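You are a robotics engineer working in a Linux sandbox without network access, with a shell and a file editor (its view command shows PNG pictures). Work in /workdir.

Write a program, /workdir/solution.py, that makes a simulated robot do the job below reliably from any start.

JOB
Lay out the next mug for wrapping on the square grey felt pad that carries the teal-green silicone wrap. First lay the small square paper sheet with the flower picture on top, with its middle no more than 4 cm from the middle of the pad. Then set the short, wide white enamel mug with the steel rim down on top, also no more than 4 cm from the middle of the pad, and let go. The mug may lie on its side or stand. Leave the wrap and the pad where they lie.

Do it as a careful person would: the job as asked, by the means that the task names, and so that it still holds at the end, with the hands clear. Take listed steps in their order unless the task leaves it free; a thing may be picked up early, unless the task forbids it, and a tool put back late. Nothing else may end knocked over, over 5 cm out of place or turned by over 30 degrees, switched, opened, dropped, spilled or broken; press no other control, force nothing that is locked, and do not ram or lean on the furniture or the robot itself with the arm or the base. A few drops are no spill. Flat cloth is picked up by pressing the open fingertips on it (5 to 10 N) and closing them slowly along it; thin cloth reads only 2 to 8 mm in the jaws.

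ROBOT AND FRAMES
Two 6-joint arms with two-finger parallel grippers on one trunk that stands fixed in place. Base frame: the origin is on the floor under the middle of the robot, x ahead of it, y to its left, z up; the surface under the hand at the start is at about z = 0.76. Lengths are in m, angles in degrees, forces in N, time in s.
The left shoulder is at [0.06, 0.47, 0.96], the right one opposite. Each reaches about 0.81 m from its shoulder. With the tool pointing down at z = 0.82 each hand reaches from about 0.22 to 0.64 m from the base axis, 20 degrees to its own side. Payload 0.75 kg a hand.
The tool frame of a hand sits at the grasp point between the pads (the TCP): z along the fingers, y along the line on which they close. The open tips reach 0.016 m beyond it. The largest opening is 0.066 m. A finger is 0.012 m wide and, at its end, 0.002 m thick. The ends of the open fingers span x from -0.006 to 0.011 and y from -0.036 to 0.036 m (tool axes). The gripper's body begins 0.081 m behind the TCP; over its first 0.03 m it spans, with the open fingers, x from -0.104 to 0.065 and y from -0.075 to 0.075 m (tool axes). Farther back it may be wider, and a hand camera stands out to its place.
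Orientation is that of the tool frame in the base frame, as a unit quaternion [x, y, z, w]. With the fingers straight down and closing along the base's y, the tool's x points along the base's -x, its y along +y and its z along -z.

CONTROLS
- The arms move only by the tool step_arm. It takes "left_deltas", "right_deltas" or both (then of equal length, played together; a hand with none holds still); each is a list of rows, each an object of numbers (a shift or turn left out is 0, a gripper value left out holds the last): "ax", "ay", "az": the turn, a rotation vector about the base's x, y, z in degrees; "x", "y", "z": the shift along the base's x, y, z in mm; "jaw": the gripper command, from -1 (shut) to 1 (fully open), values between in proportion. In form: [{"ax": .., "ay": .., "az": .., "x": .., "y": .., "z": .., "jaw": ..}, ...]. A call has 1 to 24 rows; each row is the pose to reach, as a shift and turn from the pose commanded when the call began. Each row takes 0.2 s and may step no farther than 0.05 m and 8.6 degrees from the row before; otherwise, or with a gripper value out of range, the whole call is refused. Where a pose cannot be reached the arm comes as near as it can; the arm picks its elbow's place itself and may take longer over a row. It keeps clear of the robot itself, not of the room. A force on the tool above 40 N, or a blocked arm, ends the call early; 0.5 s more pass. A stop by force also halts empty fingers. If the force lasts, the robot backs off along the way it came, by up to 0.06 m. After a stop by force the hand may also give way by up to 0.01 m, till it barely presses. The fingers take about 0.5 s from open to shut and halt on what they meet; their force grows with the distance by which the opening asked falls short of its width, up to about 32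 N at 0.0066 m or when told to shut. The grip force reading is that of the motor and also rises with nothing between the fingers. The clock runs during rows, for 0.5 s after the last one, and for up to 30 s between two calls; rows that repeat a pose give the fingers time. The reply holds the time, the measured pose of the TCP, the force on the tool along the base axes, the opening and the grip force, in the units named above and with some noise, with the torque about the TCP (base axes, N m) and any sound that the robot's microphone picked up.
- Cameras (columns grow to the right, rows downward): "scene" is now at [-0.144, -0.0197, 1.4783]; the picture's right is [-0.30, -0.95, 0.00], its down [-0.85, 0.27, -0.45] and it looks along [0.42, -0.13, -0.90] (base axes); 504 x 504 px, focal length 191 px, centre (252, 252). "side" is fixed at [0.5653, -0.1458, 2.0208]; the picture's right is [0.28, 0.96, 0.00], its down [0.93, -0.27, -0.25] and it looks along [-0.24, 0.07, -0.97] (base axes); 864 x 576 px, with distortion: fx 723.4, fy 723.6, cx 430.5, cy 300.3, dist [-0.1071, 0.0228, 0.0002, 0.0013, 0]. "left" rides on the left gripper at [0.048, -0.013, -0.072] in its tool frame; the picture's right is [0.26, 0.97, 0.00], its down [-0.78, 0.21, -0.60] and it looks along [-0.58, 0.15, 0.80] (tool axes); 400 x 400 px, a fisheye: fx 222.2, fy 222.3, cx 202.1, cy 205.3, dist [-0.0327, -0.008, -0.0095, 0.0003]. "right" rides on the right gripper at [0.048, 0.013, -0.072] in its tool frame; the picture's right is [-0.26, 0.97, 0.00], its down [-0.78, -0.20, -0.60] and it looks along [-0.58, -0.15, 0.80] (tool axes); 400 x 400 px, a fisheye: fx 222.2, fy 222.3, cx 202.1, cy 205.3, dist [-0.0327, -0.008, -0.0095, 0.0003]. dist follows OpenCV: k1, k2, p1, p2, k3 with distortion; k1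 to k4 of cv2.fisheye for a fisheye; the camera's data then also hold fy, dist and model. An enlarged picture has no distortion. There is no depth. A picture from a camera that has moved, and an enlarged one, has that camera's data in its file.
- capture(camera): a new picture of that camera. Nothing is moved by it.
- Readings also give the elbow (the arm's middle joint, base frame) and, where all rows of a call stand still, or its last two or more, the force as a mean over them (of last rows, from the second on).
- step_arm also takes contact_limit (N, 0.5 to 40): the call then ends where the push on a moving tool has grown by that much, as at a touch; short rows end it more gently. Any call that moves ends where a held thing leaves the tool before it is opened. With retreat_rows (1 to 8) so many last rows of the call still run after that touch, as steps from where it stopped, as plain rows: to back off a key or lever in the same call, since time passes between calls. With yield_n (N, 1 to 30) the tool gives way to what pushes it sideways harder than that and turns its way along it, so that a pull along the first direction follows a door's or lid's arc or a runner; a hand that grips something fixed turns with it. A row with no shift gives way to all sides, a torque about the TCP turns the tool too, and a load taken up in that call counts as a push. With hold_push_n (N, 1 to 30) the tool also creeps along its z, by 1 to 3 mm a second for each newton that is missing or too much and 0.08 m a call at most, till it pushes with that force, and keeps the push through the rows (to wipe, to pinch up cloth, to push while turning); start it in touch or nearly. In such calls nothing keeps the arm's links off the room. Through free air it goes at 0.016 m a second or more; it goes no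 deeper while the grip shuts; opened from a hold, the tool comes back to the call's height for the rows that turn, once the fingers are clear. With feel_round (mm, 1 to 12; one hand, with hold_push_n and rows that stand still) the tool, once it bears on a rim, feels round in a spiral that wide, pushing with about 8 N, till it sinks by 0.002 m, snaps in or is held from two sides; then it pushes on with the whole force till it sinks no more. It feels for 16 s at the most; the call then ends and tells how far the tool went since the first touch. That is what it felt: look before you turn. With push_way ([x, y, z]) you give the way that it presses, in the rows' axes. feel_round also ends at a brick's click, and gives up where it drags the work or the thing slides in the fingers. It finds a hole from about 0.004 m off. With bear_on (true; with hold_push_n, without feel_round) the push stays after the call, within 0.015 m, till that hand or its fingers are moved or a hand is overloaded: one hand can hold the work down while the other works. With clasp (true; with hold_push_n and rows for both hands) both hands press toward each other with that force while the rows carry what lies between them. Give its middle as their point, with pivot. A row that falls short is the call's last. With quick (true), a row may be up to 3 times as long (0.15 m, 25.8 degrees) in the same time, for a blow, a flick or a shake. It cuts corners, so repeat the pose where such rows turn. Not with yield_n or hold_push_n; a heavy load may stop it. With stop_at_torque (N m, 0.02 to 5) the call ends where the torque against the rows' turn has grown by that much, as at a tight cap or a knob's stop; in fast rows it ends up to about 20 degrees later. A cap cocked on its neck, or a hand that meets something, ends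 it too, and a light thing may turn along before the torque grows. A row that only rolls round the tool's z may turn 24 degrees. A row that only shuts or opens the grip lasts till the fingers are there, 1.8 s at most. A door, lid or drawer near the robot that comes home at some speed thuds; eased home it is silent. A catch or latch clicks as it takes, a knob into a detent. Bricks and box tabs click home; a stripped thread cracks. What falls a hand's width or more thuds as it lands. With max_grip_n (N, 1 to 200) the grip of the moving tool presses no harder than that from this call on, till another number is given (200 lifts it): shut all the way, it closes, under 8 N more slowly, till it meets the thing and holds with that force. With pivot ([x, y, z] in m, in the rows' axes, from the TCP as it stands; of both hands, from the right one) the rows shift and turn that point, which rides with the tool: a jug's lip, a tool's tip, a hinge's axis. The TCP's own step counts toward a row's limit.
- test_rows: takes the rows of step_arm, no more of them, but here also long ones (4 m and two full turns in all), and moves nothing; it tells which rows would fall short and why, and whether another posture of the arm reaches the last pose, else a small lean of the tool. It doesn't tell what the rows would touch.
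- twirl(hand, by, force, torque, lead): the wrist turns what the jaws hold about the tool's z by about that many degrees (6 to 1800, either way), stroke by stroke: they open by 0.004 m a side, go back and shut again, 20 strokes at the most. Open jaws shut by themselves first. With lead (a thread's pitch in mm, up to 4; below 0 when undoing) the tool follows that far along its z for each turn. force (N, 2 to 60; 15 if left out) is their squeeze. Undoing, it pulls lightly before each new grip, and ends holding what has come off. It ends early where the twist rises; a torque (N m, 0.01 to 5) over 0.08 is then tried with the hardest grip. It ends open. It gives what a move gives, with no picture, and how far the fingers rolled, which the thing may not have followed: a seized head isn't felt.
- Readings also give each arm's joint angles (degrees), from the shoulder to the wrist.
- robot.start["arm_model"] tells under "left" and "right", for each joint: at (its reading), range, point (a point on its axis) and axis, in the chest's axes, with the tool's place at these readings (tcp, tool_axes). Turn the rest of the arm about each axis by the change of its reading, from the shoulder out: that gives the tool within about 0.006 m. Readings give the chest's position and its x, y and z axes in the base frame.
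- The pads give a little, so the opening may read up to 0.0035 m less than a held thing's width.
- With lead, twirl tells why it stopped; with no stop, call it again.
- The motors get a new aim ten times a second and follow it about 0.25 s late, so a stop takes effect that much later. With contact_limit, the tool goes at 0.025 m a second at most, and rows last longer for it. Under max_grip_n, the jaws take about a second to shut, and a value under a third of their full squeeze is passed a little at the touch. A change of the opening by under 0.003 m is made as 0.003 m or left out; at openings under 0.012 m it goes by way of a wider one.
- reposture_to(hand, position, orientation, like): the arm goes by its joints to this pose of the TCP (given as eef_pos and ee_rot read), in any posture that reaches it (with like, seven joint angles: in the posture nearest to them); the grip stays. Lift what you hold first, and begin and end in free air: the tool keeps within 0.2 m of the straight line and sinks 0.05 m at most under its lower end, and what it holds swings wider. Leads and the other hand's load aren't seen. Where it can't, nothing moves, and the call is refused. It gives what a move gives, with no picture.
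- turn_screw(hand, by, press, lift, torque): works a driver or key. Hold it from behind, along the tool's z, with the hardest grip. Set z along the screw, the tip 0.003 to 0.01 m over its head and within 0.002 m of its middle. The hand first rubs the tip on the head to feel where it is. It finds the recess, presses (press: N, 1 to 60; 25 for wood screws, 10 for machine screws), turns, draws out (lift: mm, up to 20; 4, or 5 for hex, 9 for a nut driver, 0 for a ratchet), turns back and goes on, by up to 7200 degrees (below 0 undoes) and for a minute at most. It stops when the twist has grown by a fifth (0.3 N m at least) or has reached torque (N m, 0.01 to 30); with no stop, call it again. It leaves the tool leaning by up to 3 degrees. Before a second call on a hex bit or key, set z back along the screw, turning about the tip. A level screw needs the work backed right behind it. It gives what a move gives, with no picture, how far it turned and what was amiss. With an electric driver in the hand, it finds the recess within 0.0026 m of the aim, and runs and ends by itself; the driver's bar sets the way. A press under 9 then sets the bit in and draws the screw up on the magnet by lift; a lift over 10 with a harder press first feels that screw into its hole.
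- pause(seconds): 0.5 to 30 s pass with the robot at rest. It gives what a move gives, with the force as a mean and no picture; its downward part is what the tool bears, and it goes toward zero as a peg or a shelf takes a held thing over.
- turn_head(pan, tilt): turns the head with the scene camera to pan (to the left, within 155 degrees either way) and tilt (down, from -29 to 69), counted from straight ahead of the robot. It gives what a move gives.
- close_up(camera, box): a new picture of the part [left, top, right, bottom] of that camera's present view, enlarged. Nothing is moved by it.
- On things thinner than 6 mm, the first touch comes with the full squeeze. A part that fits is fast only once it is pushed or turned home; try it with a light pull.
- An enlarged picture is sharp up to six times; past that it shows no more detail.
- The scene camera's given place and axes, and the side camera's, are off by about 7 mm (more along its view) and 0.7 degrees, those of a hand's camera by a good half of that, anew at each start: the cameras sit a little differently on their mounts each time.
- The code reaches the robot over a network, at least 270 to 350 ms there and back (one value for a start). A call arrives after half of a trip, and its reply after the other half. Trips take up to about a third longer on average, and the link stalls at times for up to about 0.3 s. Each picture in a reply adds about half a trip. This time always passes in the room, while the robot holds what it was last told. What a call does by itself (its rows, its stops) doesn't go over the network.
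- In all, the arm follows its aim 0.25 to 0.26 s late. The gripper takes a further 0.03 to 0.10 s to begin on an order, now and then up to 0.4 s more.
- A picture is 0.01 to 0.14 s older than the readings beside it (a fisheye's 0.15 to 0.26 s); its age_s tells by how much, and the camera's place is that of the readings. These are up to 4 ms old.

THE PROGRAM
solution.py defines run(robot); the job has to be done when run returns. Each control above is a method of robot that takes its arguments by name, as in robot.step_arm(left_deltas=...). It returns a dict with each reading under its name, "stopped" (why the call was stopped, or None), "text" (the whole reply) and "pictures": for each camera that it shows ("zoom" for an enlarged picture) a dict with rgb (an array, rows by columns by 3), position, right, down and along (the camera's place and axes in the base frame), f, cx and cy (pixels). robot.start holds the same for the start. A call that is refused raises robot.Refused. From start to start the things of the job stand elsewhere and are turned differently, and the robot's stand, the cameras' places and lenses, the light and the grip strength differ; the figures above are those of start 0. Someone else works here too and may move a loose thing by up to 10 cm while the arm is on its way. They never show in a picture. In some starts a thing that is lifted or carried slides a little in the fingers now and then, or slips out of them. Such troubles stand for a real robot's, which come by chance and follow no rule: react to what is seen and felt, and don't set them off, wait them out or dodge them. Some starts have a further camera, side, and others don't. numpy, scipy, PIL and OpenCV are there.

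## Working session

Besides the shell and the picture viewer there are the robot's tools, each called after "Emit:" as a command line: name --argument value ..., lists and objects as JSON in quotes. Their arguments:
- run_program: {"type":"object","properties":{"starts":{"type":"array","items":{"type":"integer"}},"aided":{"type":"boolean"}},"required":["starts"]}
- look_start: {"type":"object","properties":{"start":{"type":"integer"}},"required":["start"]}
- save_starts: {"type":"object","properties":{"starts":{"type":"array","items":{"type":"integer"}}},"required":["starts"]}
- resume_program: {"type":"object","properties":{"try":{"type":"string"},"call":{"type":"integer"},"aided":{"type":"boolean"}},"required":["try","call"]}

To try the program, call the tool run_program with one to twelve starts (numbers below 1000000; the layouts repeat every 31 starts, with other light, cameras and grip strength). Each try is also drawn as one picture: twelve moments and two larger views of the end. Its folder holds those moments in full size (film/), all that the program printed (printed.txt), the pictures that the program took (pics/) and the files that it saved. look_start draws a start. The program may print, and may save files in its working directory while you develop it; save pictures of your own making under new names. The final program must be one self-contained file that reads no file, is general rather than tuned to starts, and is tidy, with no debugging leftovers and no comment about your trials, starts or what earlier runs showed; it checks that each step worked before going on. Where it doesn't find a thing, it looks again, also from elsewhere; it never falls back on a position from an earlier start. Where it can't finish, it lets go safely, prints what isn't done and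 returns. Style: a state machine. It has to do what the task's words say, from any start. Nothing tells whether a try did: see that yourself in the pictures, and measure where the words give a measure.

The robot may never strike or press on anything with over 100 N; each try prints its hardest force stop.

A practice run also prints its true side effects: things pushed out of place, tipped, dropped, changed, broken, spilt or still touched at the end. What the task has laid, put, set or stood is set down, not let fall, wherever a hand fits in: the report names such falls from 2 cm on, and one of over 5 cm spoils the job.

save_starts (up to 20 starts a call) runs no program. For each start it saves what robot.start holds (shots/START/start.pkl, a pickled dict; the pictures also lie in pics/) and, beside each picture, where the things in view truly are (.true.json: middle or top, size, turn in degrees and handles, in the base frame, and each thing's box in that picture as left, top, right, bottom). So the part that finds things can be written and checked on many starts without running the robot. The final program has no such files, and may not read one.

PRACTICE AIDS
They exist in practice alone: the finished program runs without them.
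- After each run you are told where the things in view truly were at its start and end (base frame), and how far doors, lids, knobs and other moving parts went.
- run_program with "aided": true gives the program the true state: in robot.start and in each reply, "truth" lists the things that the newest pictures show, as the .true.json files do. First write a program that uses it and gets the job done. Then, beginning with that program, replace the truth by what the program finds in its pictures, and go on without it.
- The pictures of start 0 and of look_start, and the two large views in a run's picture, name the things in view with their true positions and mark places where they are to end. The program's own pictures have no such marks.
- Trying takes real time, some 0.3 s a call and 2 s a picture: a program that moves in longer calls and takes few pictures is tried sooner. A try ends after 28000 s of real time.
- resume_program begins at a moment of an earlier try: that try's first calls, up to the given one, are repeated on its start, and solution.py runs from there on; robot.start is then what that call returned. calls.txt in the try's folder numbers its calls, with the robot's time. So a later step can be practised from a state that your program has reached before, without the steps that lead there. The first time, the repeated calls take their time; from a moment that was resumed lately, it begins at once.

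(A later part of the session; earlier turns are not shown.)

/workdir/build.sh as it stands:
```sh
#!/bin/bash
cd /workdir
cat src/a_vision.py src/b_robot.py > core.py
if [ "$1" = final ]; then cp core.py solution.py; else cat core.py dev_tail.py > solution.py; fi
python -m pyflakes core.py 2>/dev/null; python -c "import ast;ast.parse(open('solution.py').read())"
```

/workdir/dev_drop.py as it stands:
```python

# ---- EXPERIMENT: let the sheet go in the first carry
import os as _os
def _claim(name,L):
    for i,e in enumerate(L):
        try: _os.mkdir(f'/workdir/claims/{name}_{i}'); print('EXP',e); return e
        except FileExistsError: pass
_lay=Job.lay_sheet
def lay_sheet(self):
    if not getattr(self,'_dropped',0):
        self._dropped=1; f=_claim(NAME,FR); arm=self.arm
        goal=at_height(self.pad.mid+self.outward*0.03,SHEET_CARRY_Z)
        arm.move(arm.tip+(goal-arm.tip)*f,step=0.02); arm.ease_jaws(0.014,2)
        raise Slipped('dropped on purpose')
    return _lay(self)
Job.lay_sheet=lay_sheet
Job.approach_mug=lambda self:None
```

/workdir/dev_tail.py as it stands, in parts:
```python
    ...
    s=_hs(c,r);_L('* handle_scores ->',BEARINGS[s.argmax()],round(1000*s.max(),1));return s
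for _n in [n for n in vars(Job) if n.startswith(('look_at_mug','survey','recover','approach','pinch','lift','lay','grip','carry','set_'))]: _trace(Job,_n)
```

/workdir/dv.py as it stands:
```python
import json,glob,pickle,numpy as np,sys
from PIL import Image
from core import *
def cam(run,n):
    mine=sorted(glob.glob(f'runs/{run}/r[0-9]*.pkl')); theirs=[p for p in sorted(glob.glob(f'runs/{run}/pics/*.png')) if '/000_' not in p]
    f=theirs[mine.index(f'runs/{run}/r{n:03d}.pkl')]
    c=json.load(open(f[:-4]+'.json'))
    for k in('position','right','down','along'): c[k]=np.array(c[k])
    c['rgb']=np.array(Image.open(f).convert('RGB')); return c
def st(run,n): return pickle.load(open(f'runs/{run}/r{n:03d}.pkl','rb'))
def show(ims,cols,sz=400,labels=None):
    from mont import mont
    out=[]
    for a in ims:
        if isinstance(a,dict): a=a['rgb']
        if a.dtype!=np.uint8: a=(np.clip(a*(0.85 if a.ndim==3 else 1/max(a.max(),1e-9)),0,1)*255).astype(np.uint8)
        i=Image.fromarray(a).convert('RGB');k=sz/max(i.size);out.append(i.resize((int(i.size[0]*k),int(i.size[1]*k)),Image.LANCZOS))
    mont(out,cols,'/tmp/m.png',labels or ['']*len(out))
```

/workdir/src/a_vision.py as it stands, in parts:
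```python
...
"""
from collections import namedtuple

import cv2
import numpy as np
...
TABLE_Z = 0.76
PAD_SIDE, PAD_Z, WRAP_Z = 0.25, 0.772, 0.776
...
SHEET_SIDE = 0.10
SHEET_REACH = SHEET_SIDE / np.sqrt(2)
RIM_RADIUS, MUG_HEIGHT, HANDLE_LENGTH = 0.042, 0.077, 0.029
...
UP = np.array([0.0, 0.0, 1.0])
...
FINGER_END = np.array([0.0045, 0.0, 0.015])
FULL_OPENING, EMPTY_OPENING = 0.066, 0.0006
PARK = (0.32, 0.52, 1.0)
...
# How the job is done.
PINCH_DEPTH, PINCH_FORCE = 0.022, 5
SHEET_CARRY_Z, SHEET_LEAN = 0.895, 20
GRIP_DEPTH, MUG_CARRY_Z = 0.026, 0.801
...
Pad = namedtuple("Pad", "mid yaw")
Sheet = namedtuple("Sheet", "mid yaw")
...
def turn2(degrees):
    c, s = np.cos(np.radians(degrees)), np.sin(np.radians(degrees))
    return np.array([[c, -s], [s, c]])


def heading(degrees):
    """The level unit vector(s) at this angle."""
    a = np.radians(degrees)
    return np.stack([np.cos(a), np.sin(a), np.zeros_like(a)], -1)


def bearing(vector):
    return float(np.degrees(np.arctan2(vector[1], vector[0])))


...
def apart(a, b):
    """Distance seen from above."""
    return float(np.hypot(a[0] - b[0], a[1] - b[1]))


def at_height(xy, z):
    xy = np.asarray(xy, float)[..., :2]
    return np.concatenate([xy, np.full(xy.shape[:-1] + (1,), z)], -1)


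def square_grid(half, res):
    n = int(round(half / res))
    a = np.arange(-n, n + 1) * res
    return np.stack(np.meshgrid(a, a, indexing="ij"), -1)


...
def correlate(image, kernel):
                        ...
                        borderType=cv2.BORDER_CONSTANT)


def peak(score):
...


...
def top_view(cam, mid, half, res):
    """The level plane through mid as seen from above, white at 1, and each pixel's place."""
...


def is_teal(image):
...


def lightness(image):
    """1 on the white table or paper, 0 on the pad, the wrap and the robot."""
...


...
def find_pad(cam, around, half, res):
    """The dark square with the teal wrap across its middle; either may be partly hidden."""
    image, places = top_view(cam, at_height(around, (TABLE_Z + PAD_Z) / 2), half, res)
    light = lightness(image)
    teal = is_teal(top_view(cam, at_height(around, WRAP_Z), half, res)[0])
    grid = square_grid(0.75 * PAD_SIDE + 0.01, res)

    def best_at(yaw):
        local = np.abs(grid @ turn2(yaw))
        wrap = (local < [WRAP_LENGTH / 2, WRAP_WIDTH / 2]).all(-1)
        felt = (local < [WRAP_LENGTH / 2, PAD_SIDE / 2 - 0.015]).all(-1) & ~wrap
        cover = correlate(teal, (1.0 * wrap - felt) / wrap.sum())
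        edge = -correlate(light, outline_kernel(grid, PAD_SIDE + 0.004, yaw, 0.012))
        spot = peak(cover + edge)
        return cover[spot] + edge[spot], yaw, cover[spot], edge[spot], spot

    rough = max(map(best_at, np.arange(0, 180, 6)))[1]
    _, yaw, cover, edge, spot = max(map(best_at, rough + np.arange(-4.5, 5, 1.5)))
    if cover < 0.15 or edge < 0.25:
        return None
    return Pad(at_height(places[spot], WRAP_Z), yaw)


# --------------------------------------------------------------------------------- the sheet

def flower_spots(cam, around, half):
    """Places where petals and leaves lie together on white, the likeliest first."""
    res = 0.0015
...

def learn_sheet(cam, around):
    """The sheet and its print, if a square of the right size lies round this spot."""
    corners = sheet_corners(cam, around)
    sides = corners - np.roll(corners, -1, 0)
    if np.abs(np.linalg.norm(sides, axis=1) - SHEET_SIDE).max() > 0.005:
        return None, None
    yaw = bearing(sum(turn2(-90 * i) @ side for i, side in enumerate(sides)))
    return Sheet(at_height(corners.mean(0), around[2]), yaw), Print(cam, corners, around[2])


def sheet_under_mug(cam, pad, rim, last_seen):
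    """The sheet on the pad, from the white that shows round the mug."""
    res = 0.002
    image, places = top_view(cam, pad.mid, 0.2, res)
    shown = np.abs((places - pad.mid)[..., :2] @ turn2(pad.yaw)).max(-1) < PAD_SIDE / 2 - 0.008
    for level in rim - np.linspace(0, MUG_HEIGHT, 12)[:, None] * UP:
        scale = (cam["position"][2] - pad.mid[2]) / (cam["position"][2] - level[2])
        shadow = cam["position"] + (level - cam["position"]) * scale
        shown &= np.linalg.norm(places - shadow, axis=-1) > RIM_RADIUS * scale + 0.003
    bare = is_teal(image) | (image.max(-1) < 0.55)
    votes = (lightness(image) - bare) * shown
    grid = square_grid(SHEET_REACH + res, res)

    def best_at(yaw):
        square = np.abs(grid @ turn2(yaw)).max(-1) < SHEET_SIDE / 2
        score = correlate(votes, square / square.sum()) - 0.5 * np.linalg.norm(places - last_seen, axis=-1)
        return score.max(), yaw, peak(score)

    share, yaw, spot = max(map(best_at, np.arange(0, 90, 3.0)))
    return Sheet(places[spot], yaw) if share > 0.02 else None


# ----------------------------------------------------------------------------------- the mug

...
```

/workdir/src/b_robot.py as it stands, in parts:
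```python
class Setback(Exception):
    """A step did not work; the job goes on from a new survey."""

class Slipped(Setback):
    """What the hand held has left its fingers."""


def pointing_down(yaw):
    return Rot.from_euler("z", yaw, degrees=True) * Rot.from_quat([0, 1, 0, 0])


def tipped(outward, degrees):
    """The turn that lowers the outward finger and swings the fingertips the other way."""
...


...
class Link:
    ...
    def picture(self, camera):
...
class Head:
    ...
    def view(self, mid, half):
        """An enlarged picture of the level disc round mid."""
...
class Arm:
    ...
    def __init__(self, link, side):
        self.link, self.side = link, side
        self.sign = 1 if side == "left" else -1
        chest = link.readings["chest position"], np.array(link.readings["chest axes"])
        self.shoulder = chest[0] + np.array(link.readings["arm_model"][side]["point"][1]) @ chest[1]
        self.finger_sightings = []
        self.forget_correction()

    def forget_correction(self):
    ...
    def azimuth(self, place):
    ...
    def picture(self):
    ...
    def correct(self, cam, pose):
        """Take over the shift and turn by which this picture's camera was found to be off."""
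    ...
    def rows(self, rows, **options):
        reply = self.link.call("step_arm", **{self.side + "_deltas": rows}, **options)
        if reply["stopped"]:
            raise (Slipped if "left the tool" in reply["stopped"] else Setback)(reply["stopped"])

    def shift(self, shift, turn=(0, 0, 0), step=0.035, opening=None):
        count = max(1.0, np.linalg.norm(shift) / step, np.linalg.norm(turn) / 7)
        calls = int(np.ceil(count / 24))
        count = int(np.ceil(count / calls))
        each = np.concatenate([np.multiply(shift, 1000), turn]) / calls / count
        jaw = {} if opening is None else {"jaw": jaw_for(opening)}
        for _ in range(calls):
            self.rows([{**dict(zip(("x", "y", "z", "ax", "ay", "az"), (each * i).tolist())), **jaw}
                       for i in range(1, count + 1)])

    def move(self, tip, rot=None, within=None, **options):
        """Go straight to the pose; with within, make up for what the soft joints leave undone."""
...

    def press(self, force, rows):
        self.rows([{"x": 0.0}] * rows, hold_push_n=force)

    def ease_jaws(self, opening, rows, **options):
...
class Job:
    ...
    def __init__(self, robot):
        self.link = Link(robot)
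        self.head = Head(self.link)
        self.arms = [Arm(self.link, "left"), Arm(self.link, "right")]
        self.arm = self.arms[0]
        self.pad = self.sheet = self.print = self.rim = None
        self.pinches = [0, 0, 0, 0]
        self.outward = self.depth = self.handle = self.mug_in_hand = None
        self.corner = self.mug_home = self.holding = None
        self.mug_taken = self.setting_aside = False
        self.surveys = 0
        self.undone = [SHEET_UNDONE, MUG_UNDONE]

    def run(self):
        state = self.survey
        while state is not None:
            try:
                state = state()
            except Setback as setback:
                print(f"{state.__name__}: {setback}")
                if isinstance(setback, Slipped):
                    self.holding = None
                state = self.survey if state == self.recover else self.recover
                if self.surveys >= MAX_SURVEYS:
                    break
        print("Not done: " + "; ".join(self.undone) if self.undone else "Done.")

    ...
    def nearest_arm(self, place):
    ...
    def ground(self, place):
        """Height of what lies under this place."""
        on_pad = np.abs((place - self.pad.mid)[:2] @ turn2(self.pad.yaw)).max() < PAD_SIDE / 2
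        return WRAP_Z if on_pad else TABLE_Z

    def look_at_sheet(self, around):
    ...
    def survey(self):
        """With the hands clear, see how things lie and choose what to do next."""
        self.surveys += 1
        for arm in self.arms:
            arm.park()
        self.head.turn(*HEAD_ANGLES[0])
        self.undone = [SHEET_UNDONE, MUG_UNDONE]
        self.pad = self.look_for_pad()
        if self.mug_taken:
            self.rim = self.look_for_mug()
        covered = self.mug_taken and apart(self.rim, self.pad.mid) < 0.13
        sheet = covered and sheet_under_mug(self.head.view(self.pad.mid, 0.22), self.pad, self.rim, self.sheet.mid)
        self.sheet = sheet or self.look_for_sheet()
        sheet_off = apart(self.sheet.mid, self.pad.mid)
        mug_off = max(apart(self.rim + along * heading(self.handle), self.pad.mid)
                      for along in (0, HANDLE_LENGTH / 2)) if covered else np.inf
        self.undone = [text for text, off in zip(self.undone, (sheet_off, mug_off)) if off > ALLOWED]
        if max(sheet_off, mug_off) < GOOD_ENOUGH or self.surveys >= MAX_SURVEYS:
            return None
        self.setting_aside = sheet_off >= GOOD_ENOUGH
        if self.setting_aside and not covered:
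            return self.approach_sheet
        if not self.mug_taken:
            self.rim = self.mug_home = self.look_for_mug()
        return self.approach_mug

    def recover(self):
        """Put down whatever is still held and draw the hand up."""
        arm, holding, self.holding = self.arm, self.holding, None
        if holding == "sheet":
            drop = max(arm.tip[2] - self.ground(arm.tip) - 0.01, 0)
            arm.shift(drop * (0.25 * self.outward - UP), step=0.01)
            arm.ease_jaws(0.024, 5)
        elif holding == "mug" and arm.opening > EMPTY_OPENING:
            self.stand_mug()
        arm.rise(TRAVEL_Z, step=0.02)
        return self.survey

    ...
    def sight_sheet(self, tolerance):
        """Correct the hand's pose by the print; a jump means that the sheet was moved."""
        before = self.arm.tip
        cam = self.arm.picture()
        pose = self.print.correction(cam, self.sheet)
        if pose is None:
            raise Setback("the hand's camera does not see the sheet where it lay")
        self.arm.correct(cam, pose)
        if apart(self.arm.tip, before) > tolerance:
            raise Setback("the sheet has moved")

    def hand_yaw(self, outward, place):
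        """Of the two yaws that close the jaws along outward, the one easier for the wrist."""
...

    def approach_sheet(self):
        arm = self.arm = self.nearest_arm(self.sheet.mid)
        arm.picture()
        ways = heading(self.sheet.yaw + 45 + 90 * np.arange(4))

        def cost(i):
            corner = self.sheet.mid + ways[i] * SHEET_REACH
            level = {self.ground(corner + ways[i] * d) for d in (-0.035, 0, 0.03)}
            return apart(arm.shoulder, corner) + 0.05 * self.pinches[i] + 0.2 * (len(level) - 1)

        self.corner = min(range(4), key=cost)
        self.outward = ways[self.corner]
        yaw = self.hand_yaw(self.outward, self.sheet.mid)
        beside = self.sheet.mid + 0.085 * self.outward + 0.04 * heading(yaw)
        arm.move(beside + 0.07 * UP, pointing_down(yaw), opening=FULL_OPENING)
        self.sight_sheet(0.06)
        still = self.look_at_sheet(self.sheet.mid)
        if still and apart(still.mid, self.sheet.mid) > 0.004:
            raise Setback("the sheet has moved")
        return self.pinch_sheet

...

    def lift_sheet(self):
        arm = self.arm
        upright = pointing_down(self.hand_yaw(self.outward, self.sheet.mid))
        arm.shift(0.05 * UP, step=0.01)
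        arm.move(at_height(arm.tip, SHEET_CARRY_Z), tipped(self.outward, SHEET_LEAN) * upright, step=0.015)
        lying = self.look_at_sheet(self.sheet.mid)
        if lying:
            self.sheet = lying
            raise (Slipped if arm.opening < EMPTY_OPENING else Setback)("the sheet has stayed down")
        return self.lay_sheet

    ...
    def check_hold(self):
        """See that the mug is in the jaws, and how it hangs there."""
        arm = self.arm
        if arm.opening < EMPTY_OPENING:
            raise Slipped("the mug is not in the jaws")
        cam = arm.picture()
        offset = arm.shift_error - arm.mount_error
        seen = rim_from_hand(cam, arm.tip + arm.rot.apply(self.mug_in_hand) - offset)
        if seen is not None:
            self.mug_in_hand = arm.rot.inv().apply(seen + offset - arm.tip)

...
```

```bash
cd /workdir && cp -r src src_v1 && python - <<'E'
def sub(path,pairs):
    s=open(path).read()
    for a,b in pairs:
        assert s.count(a)==1,(s.count(a),a)
        s=s.replace(a,b)
    open(path,'w').write(s)

s=open('src/a_vision.py').read()
i=s.index('def sheet_under_mug'); j=s.index('# ----------------------------------------------------------------------------------- the mug')
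s=s[:i]+'''def sheet_under_mug(cam, pad, rim, handle, last_seen):
    """The sheet on the pad, from the white that shows round the mug; a corner may be folded."""
    res = 0.002
    image, places = top_view(cam, pad.mid, 0.2, res)
    shown = beyond_pad(pad, places) < -0.008
    parts = ((rim, RIM_RADIUS), (rim + (RIM_RADIUS + HANDLE_LENGTH / 2) * heading(handle), HANDLE_LENGTH / 2))
    for top, radius in parts:
        for level in top - np.linspace(0, MUG_HEIGHT, 12)[:, None] * UP:
            scale = (cam["position"][2] - pad.mid[2]) / (cam["position"][2] - level[2])
            shadow = cam["position"] + (level - cam["position"]) * scale
            shown &= np.linalg.norm(places - shadow, axis=-1) > radius * scale + 0.002
    grid = square_grid(SHEET_REACH + res, res)
    area = (SHEET_SIDE / res) ** 2
    bare = (is_teal(image) | (image.max(-1) < 0.55)) & shown
    doubt = correlate(bare, np.linalg.norm(grid, axis=-1) < 0.47 * SHEET_SIDE) / area
    doubt += 0.5 * np.linalg.norm(places - last_seen, axis=-1)

    def best_at(yaw):
        square = np.abs(grid @ turn2(yaw)).max(-1) < SHEET_SIDE / 2
        score = correlate(lightness(image) * shown, square) / area - doubt
        return score.max(), yaw, peak(score)

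    share, yaw, spot = max(map(best_at, np.arange(0, 90, 3.0)))
    return Sheet(places[spot], yaw) if share > 0.01 else None


'''+s[j:]
open('src/a_vision.py','w').write(s)
sub('src/a_vision.py',[
("from collections import namedtuple\n","from collections import namedtuple\nfrom contextlib import suppress\n"),
("FULL_OPENING, EMPTY_OPENING = 0.066, 0.0006","FULL_OPENING, EMPTY_OPENING = 0.066, 0.0003"),
("PINCH_DEPTH, PINCH_FORCE = 0.022, 5\nSHEET_CARRY_Z, SHEET_LEAN = 0.895, 20","PINCH_DEPTH, PINCH_FORCE, SLIDE_FORCE = 0.022, 5, 2\nSHEET_CARRY_Z, SHEET_LEAN = 0.91, 20"),
('''    return Pad(at_height(places[spot], WRAP_Z), yaw)
''','''    return Pad(at_height(places[spot], WRAP_Z), yaw)


def beyond_pad(pad, places):
    """How far outside the pad's edge these places are; below 0 on the pad."""
    return np.abs((places - pad.mid)[..., :2] @ turn2(pad.yaw)).max(-1) - PAD_SIDE / 2
'''),
('''def learn_sheet(cam, around):''','''def with_tilt(cam, pose, tilt, pivot):
    """The camera's correction if its tilt is known and the rest is the sheet's slope about pivot."""
    back = Rot.from_rotvec([*(tilt - pose[3:5]), 0])
    position = pivot + back.apply(cam["position"] + pose[:3] - pivot)
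    return np.r_[position - cam["position"], tilt, pose[5]]


def learn_sheet(cam, around):'''),
])
sub('src/b_robot.py',[
('''class Slipped(Setback):
    """What the hand held has left its fingers."""


''',''),
('''        self.finger_sightings = []
''','''        self.finger_sightings = []
        self.tilt_error = np.zeros(2)
'''),
('''            raise (Slipped if "left the tool" in reply["stopped"] else Setback)(reply["stopped"])''','''            raise Setback(reply["stopped"])'''),
("def shift(self, shift, turn=(0, 0, 0), step=0.035, opening=None):","def shift(self, shift, turn=(0, 0, 0), step=0.035, opening=None, **options):"),
("for i in range(1, count + 1)])","for i in range(1, count + 1)], **options)"),
('''    def press(self, force, rows):
        self.rows([{"x": 0.0}] * rows, hold_push_n=force)''','''    def press(self, force, rows, **options):
        self.rows([{"x": 0.0}] * rows, hold_push_n=force, **options)'''),
('''                if isinstance(setback, Slipped):
                    self.holding = None
''',''),
("self.outward = self.depth = self.handle","self.spot = self.outward = self.depth = self.handle"),
('''        on_pad = np.abs((place - self.pad.mid)[:2] @ turn2(self.pad.yaw)).max() < PAD_SIDE / 2
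        return WRAP_Z if on_pad else TABLE_Z''','''        return WRAP_Z if beyond_pad(self.pad, place) < 0 else TABLE_Z'''),
("sheet_under_mug(self.head.view(self.pad.mid, 0.22), self.pad, self.rim, self.sheet.mid)","sheet_under_mug(self.head.view(self.pad.mid, 0.22), self.pad,\n                                            self.rim, self.handle, self.sheet.mid)"),
('''        if holding == "sheet":
''','''        if holding == "sheet" and arm.opening > EMPTY_OPENING:
'''),
('''        self.arm.correct(cam, pose)
        if apart(self.arm.tip, before) > tolerance:
            raise Setback("the sheet has moved")''','''        if any(self.pinches):
            pose = with_tilt(cam, pose, self.arm.tilt_error, self.spot)
        self.arm.tilt_error = pose[3:5]
        self.arm.correct(cam, pose)
        if apart(self.arm.tip, before) > tolerance:
            raise Setback("the sheet has moved")'''),
('''raise (Slipped if arm.opening < EMPTY_OPENING else Setback)("the sheet has stayed down")''','''raise Setback("the sheet has stayed down")'''),
('''raise Slipped("the mug is not in the jaws")''','''raise Setback("the mug is not in the jaws")'''),
])
s=open('src/b_robot.py').read()
i=s.index('    def approach_sheet'); j=s.index('    def lift_sheet')
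s=s[:i]+'''    def plan_pinch(self):
        """Choose a corner at which both fingers come down on the bare table, if there is one."""
        arm = self.nearest_arm(self.sheet.mid)
        ways = heading(self.sheet.yaw + 45 + 90 * np.arange(4))
        corners = self.sheet.mid + SHEET_REACH * ways
        free = [i for i in range(4)
                if all(beyond_pad(self.pad, corners[i] + along * ways[i]) > 0.02 for along in (-0.025, 0.012))]
        if not free:
            return False
        self.corner = min(free, key=lambda i: apart(arm.shoulder, corners[i]) + 0.05 * self.pinches[i])
        self.depth = min(PINCH_DEPTH + 0.004 * self.pinches[self.corner], 0.030)
        self.arm, self.outward = arm, ways[self.corner]
        self.spot = corners[self.corner] - self.outward * (self.depth - PINCH_GAP) / 2
        return True

    def plan_slide(self):
        self.arm = self.nearest_arm((self.sheet.mid + self.pad.mid) / 2)
        self.outward = heading(self.arm.azimuth(self.sheet.mid) + 180)
        self.spot = self.sheet.mid + 0.035 * heading(bearing(self.pad.mid - self.sheet.mid))

    def approach_sheet(self):
        pinching = self.plan_pinch()
        if not pinching:
            self.plan_slide()
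        arm = self.arm
        arm.picture()
        self.spot = at_height(self.spot, self.ground(self.spot) + 0.001)
        self.sheet = Sheet(at_height(self.sheet.mid, self.spot[2]), self.sheet.yaw)
        yaw = self.hand_yaw(self.outward, self.sheet.mid)
        beside = self.sheet.mid + 0.085 * self.outward + 0.04 * heading(yaw)
        arm.move(beside + 0.07 * UP, pointing_down(yaw), opening=FULL_OPENING)
        self.sight_sheet(0.06)
        still = self.look_at_sheet(self.sheet.mid)
        if still and apart(still.mid, self.sheet.mid) > 0.004:
            raise Setback("the sheet has moved")
        return self.pinch_sheet if pinching else self.slide_sheet

    def slide_sheet(self):
        """A sheet that already lies on the pad is drawn to its middle under the shut fingertips."""
        arm = self.arm
        rot = tipped(self.outward, SHEET_LEAN) * pointing_down(self.hand_yaw(self.outward, self.sheet.mid))
        arm.move(self.spot + 0.035 * UP, rot, opening=0)
        arm.move(self.spot + 0.008 * UP, rot, within=0.004, step=0.01)
        arm.press(SLIDE_FORCE, 8, push_way=[0, 0, -1])
        way = at_height(self.pad.mid - self.sheet.mid, 0)
        self.sheet = Sheet(self.pad.mid, self.sheet.yaw)
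        arm.shift(way, step=0.005, hold_push_n=SLIDE_FORCE, push_way=[0, 0, -1])
        arm.shift(0.06 * UP, step=0.012)
        return self.survey

    def pinch_sheet(self):
        """One fingertip on the corner, the other just beyond it; closing gathers the corner up."""
        arm = self.arm
        rot = tipped(self.outward, 1.5) * pointing_down(self.hand_yaw(self.outward, self.sheet.mid))
        arm.move(self.spot + 0.025 * UP, rot)
        self.sight_sheet(0.015)
        arm.move(self.spot + 0.008 * UP, rot, opening=self.depth + PINCH_GAP)
        self.sight_sheet(0.01)
        arm.move(self.spot + 0.002 * UP, rot, step=0.003)
        arm.press(PINCH_FORCE, 8)
        self.sight_sheet(0.01)
        self.pinches[self.corner] += 1
        self.holding = "sheet"
        # A corner that curls over can end the call as if it had slipped; the lift tells.
        with suppress(Setback):
            arm.ease_jaws(0, 1, hold_push_n=PINCH_FORCE)
        return self.lift_sheet

'''+s[j:]
open('src/b_robot.py','w').write(s)
sub('src/a_vision.py',[("PINCH_DEPTH, PINCH_FORCE, SLIDE_FORCE = 0.022, 5, 2","PINCH_DEPTH, PINCH_GAP = 0.022, 0.008\nPINCH_FORCE, SLIDE_FORCE = 5, 2")])
sub('dev_drop.py',[("raise Slipped('dropped on purpose')","self.holding=None; raise Setback('dropped on purpose')")])
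sub('dev_tail.py',[("'pinch','lift'","'pinch','slide','lift'")])
E
./build.sh; cat > tsum.py <<'E'
from dv import *
import glob,sys,re
for r in sorted(glob.glob('runs/01[0-7]_*')):
    try: L=open(r+'/log.txt').read().split('\n')
    except: continue
    for i,l in enumerate(L):
        if l.startswith('* sheet_under_mug'):
            n=int(L[i-1].split()[0]); c=cam(r[5:],n); s,T=st(r[5:],n)
            P=np.array(T['pressing pad']['centre']); S=np.array(T['coaster transfer sheet']['centre']); M=T['enamel mug']
            pad=find_pad(c,at_height(P,WRAP_Z),0.2,0.002)
            rim=eval(L[i-2].split('->')[1].split(']')[0]+']'); rim=np.array(rim)
            out=[]
            for d in ([0,0,0],[0.03,0,0],[0,-0.03,0]):
                sh=sheet_under_mug(c,pad,rim,M['yaw'],pad.mid+at_height(S-P,0)+d)
                out.append(sh and np.round((sh.mid-pad.mid-(S-P))[:2]*1000).tolist())
            print(r,out); break
E
python tsum.py
```

```text
runs/011_start3 [[-2.0, -1.0], [-2.0, -1.0], [-2.0, -1.0]]
runs/011_start4 [[-4.0, 0.0], [-4.0, 0.0], [-4.0, 0.0]]
runs/011_start5 [[-2.0, 1.0], [-2.0, 1.0], [-2.0, 1.0]]
runs/011_start6 [[-2.0, -2.0], [0.0, -2.0], [0.0, -4.0]]
runs/011_start8 [[-1.0, -1.0], [-1.0, -1.0], [-3.0, -9.0]]
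runs/011_start9 [[6.0, 0.0], [6.0, 0.0], [6.0, 0.0]]
runs/017_start14 [[-2.0, -1.0], [-2.0, -1.0], [-2.0, -1.0]]
runs/017_start15 [[0.0, -1.0], [2.0, -1.0], [0.0, -1.0]]
runs/017_start16 [[5.0, -4.0], [5.0, -4.0], [5.0, -6.0]]
runs/017_start17 [[1.0, 1.0], [1.0, 1.0], [1.0, -1.0]]
runs/017_start18 [[-1.0, -2.0], [-1.0, -2.0], [-1.0, -2.0]]
runs/017_start19 [[8.0, -6.0], [10.0, -6.0], [8.0, -8.0]]
runs/017_start20 [[0.0, -1.0], [2.0, -5.0], [0.0, -5.0]]
runs/017_start21 [[0.0, 1.0], [0.0, 1.0], [0.0, -3.0]]
```

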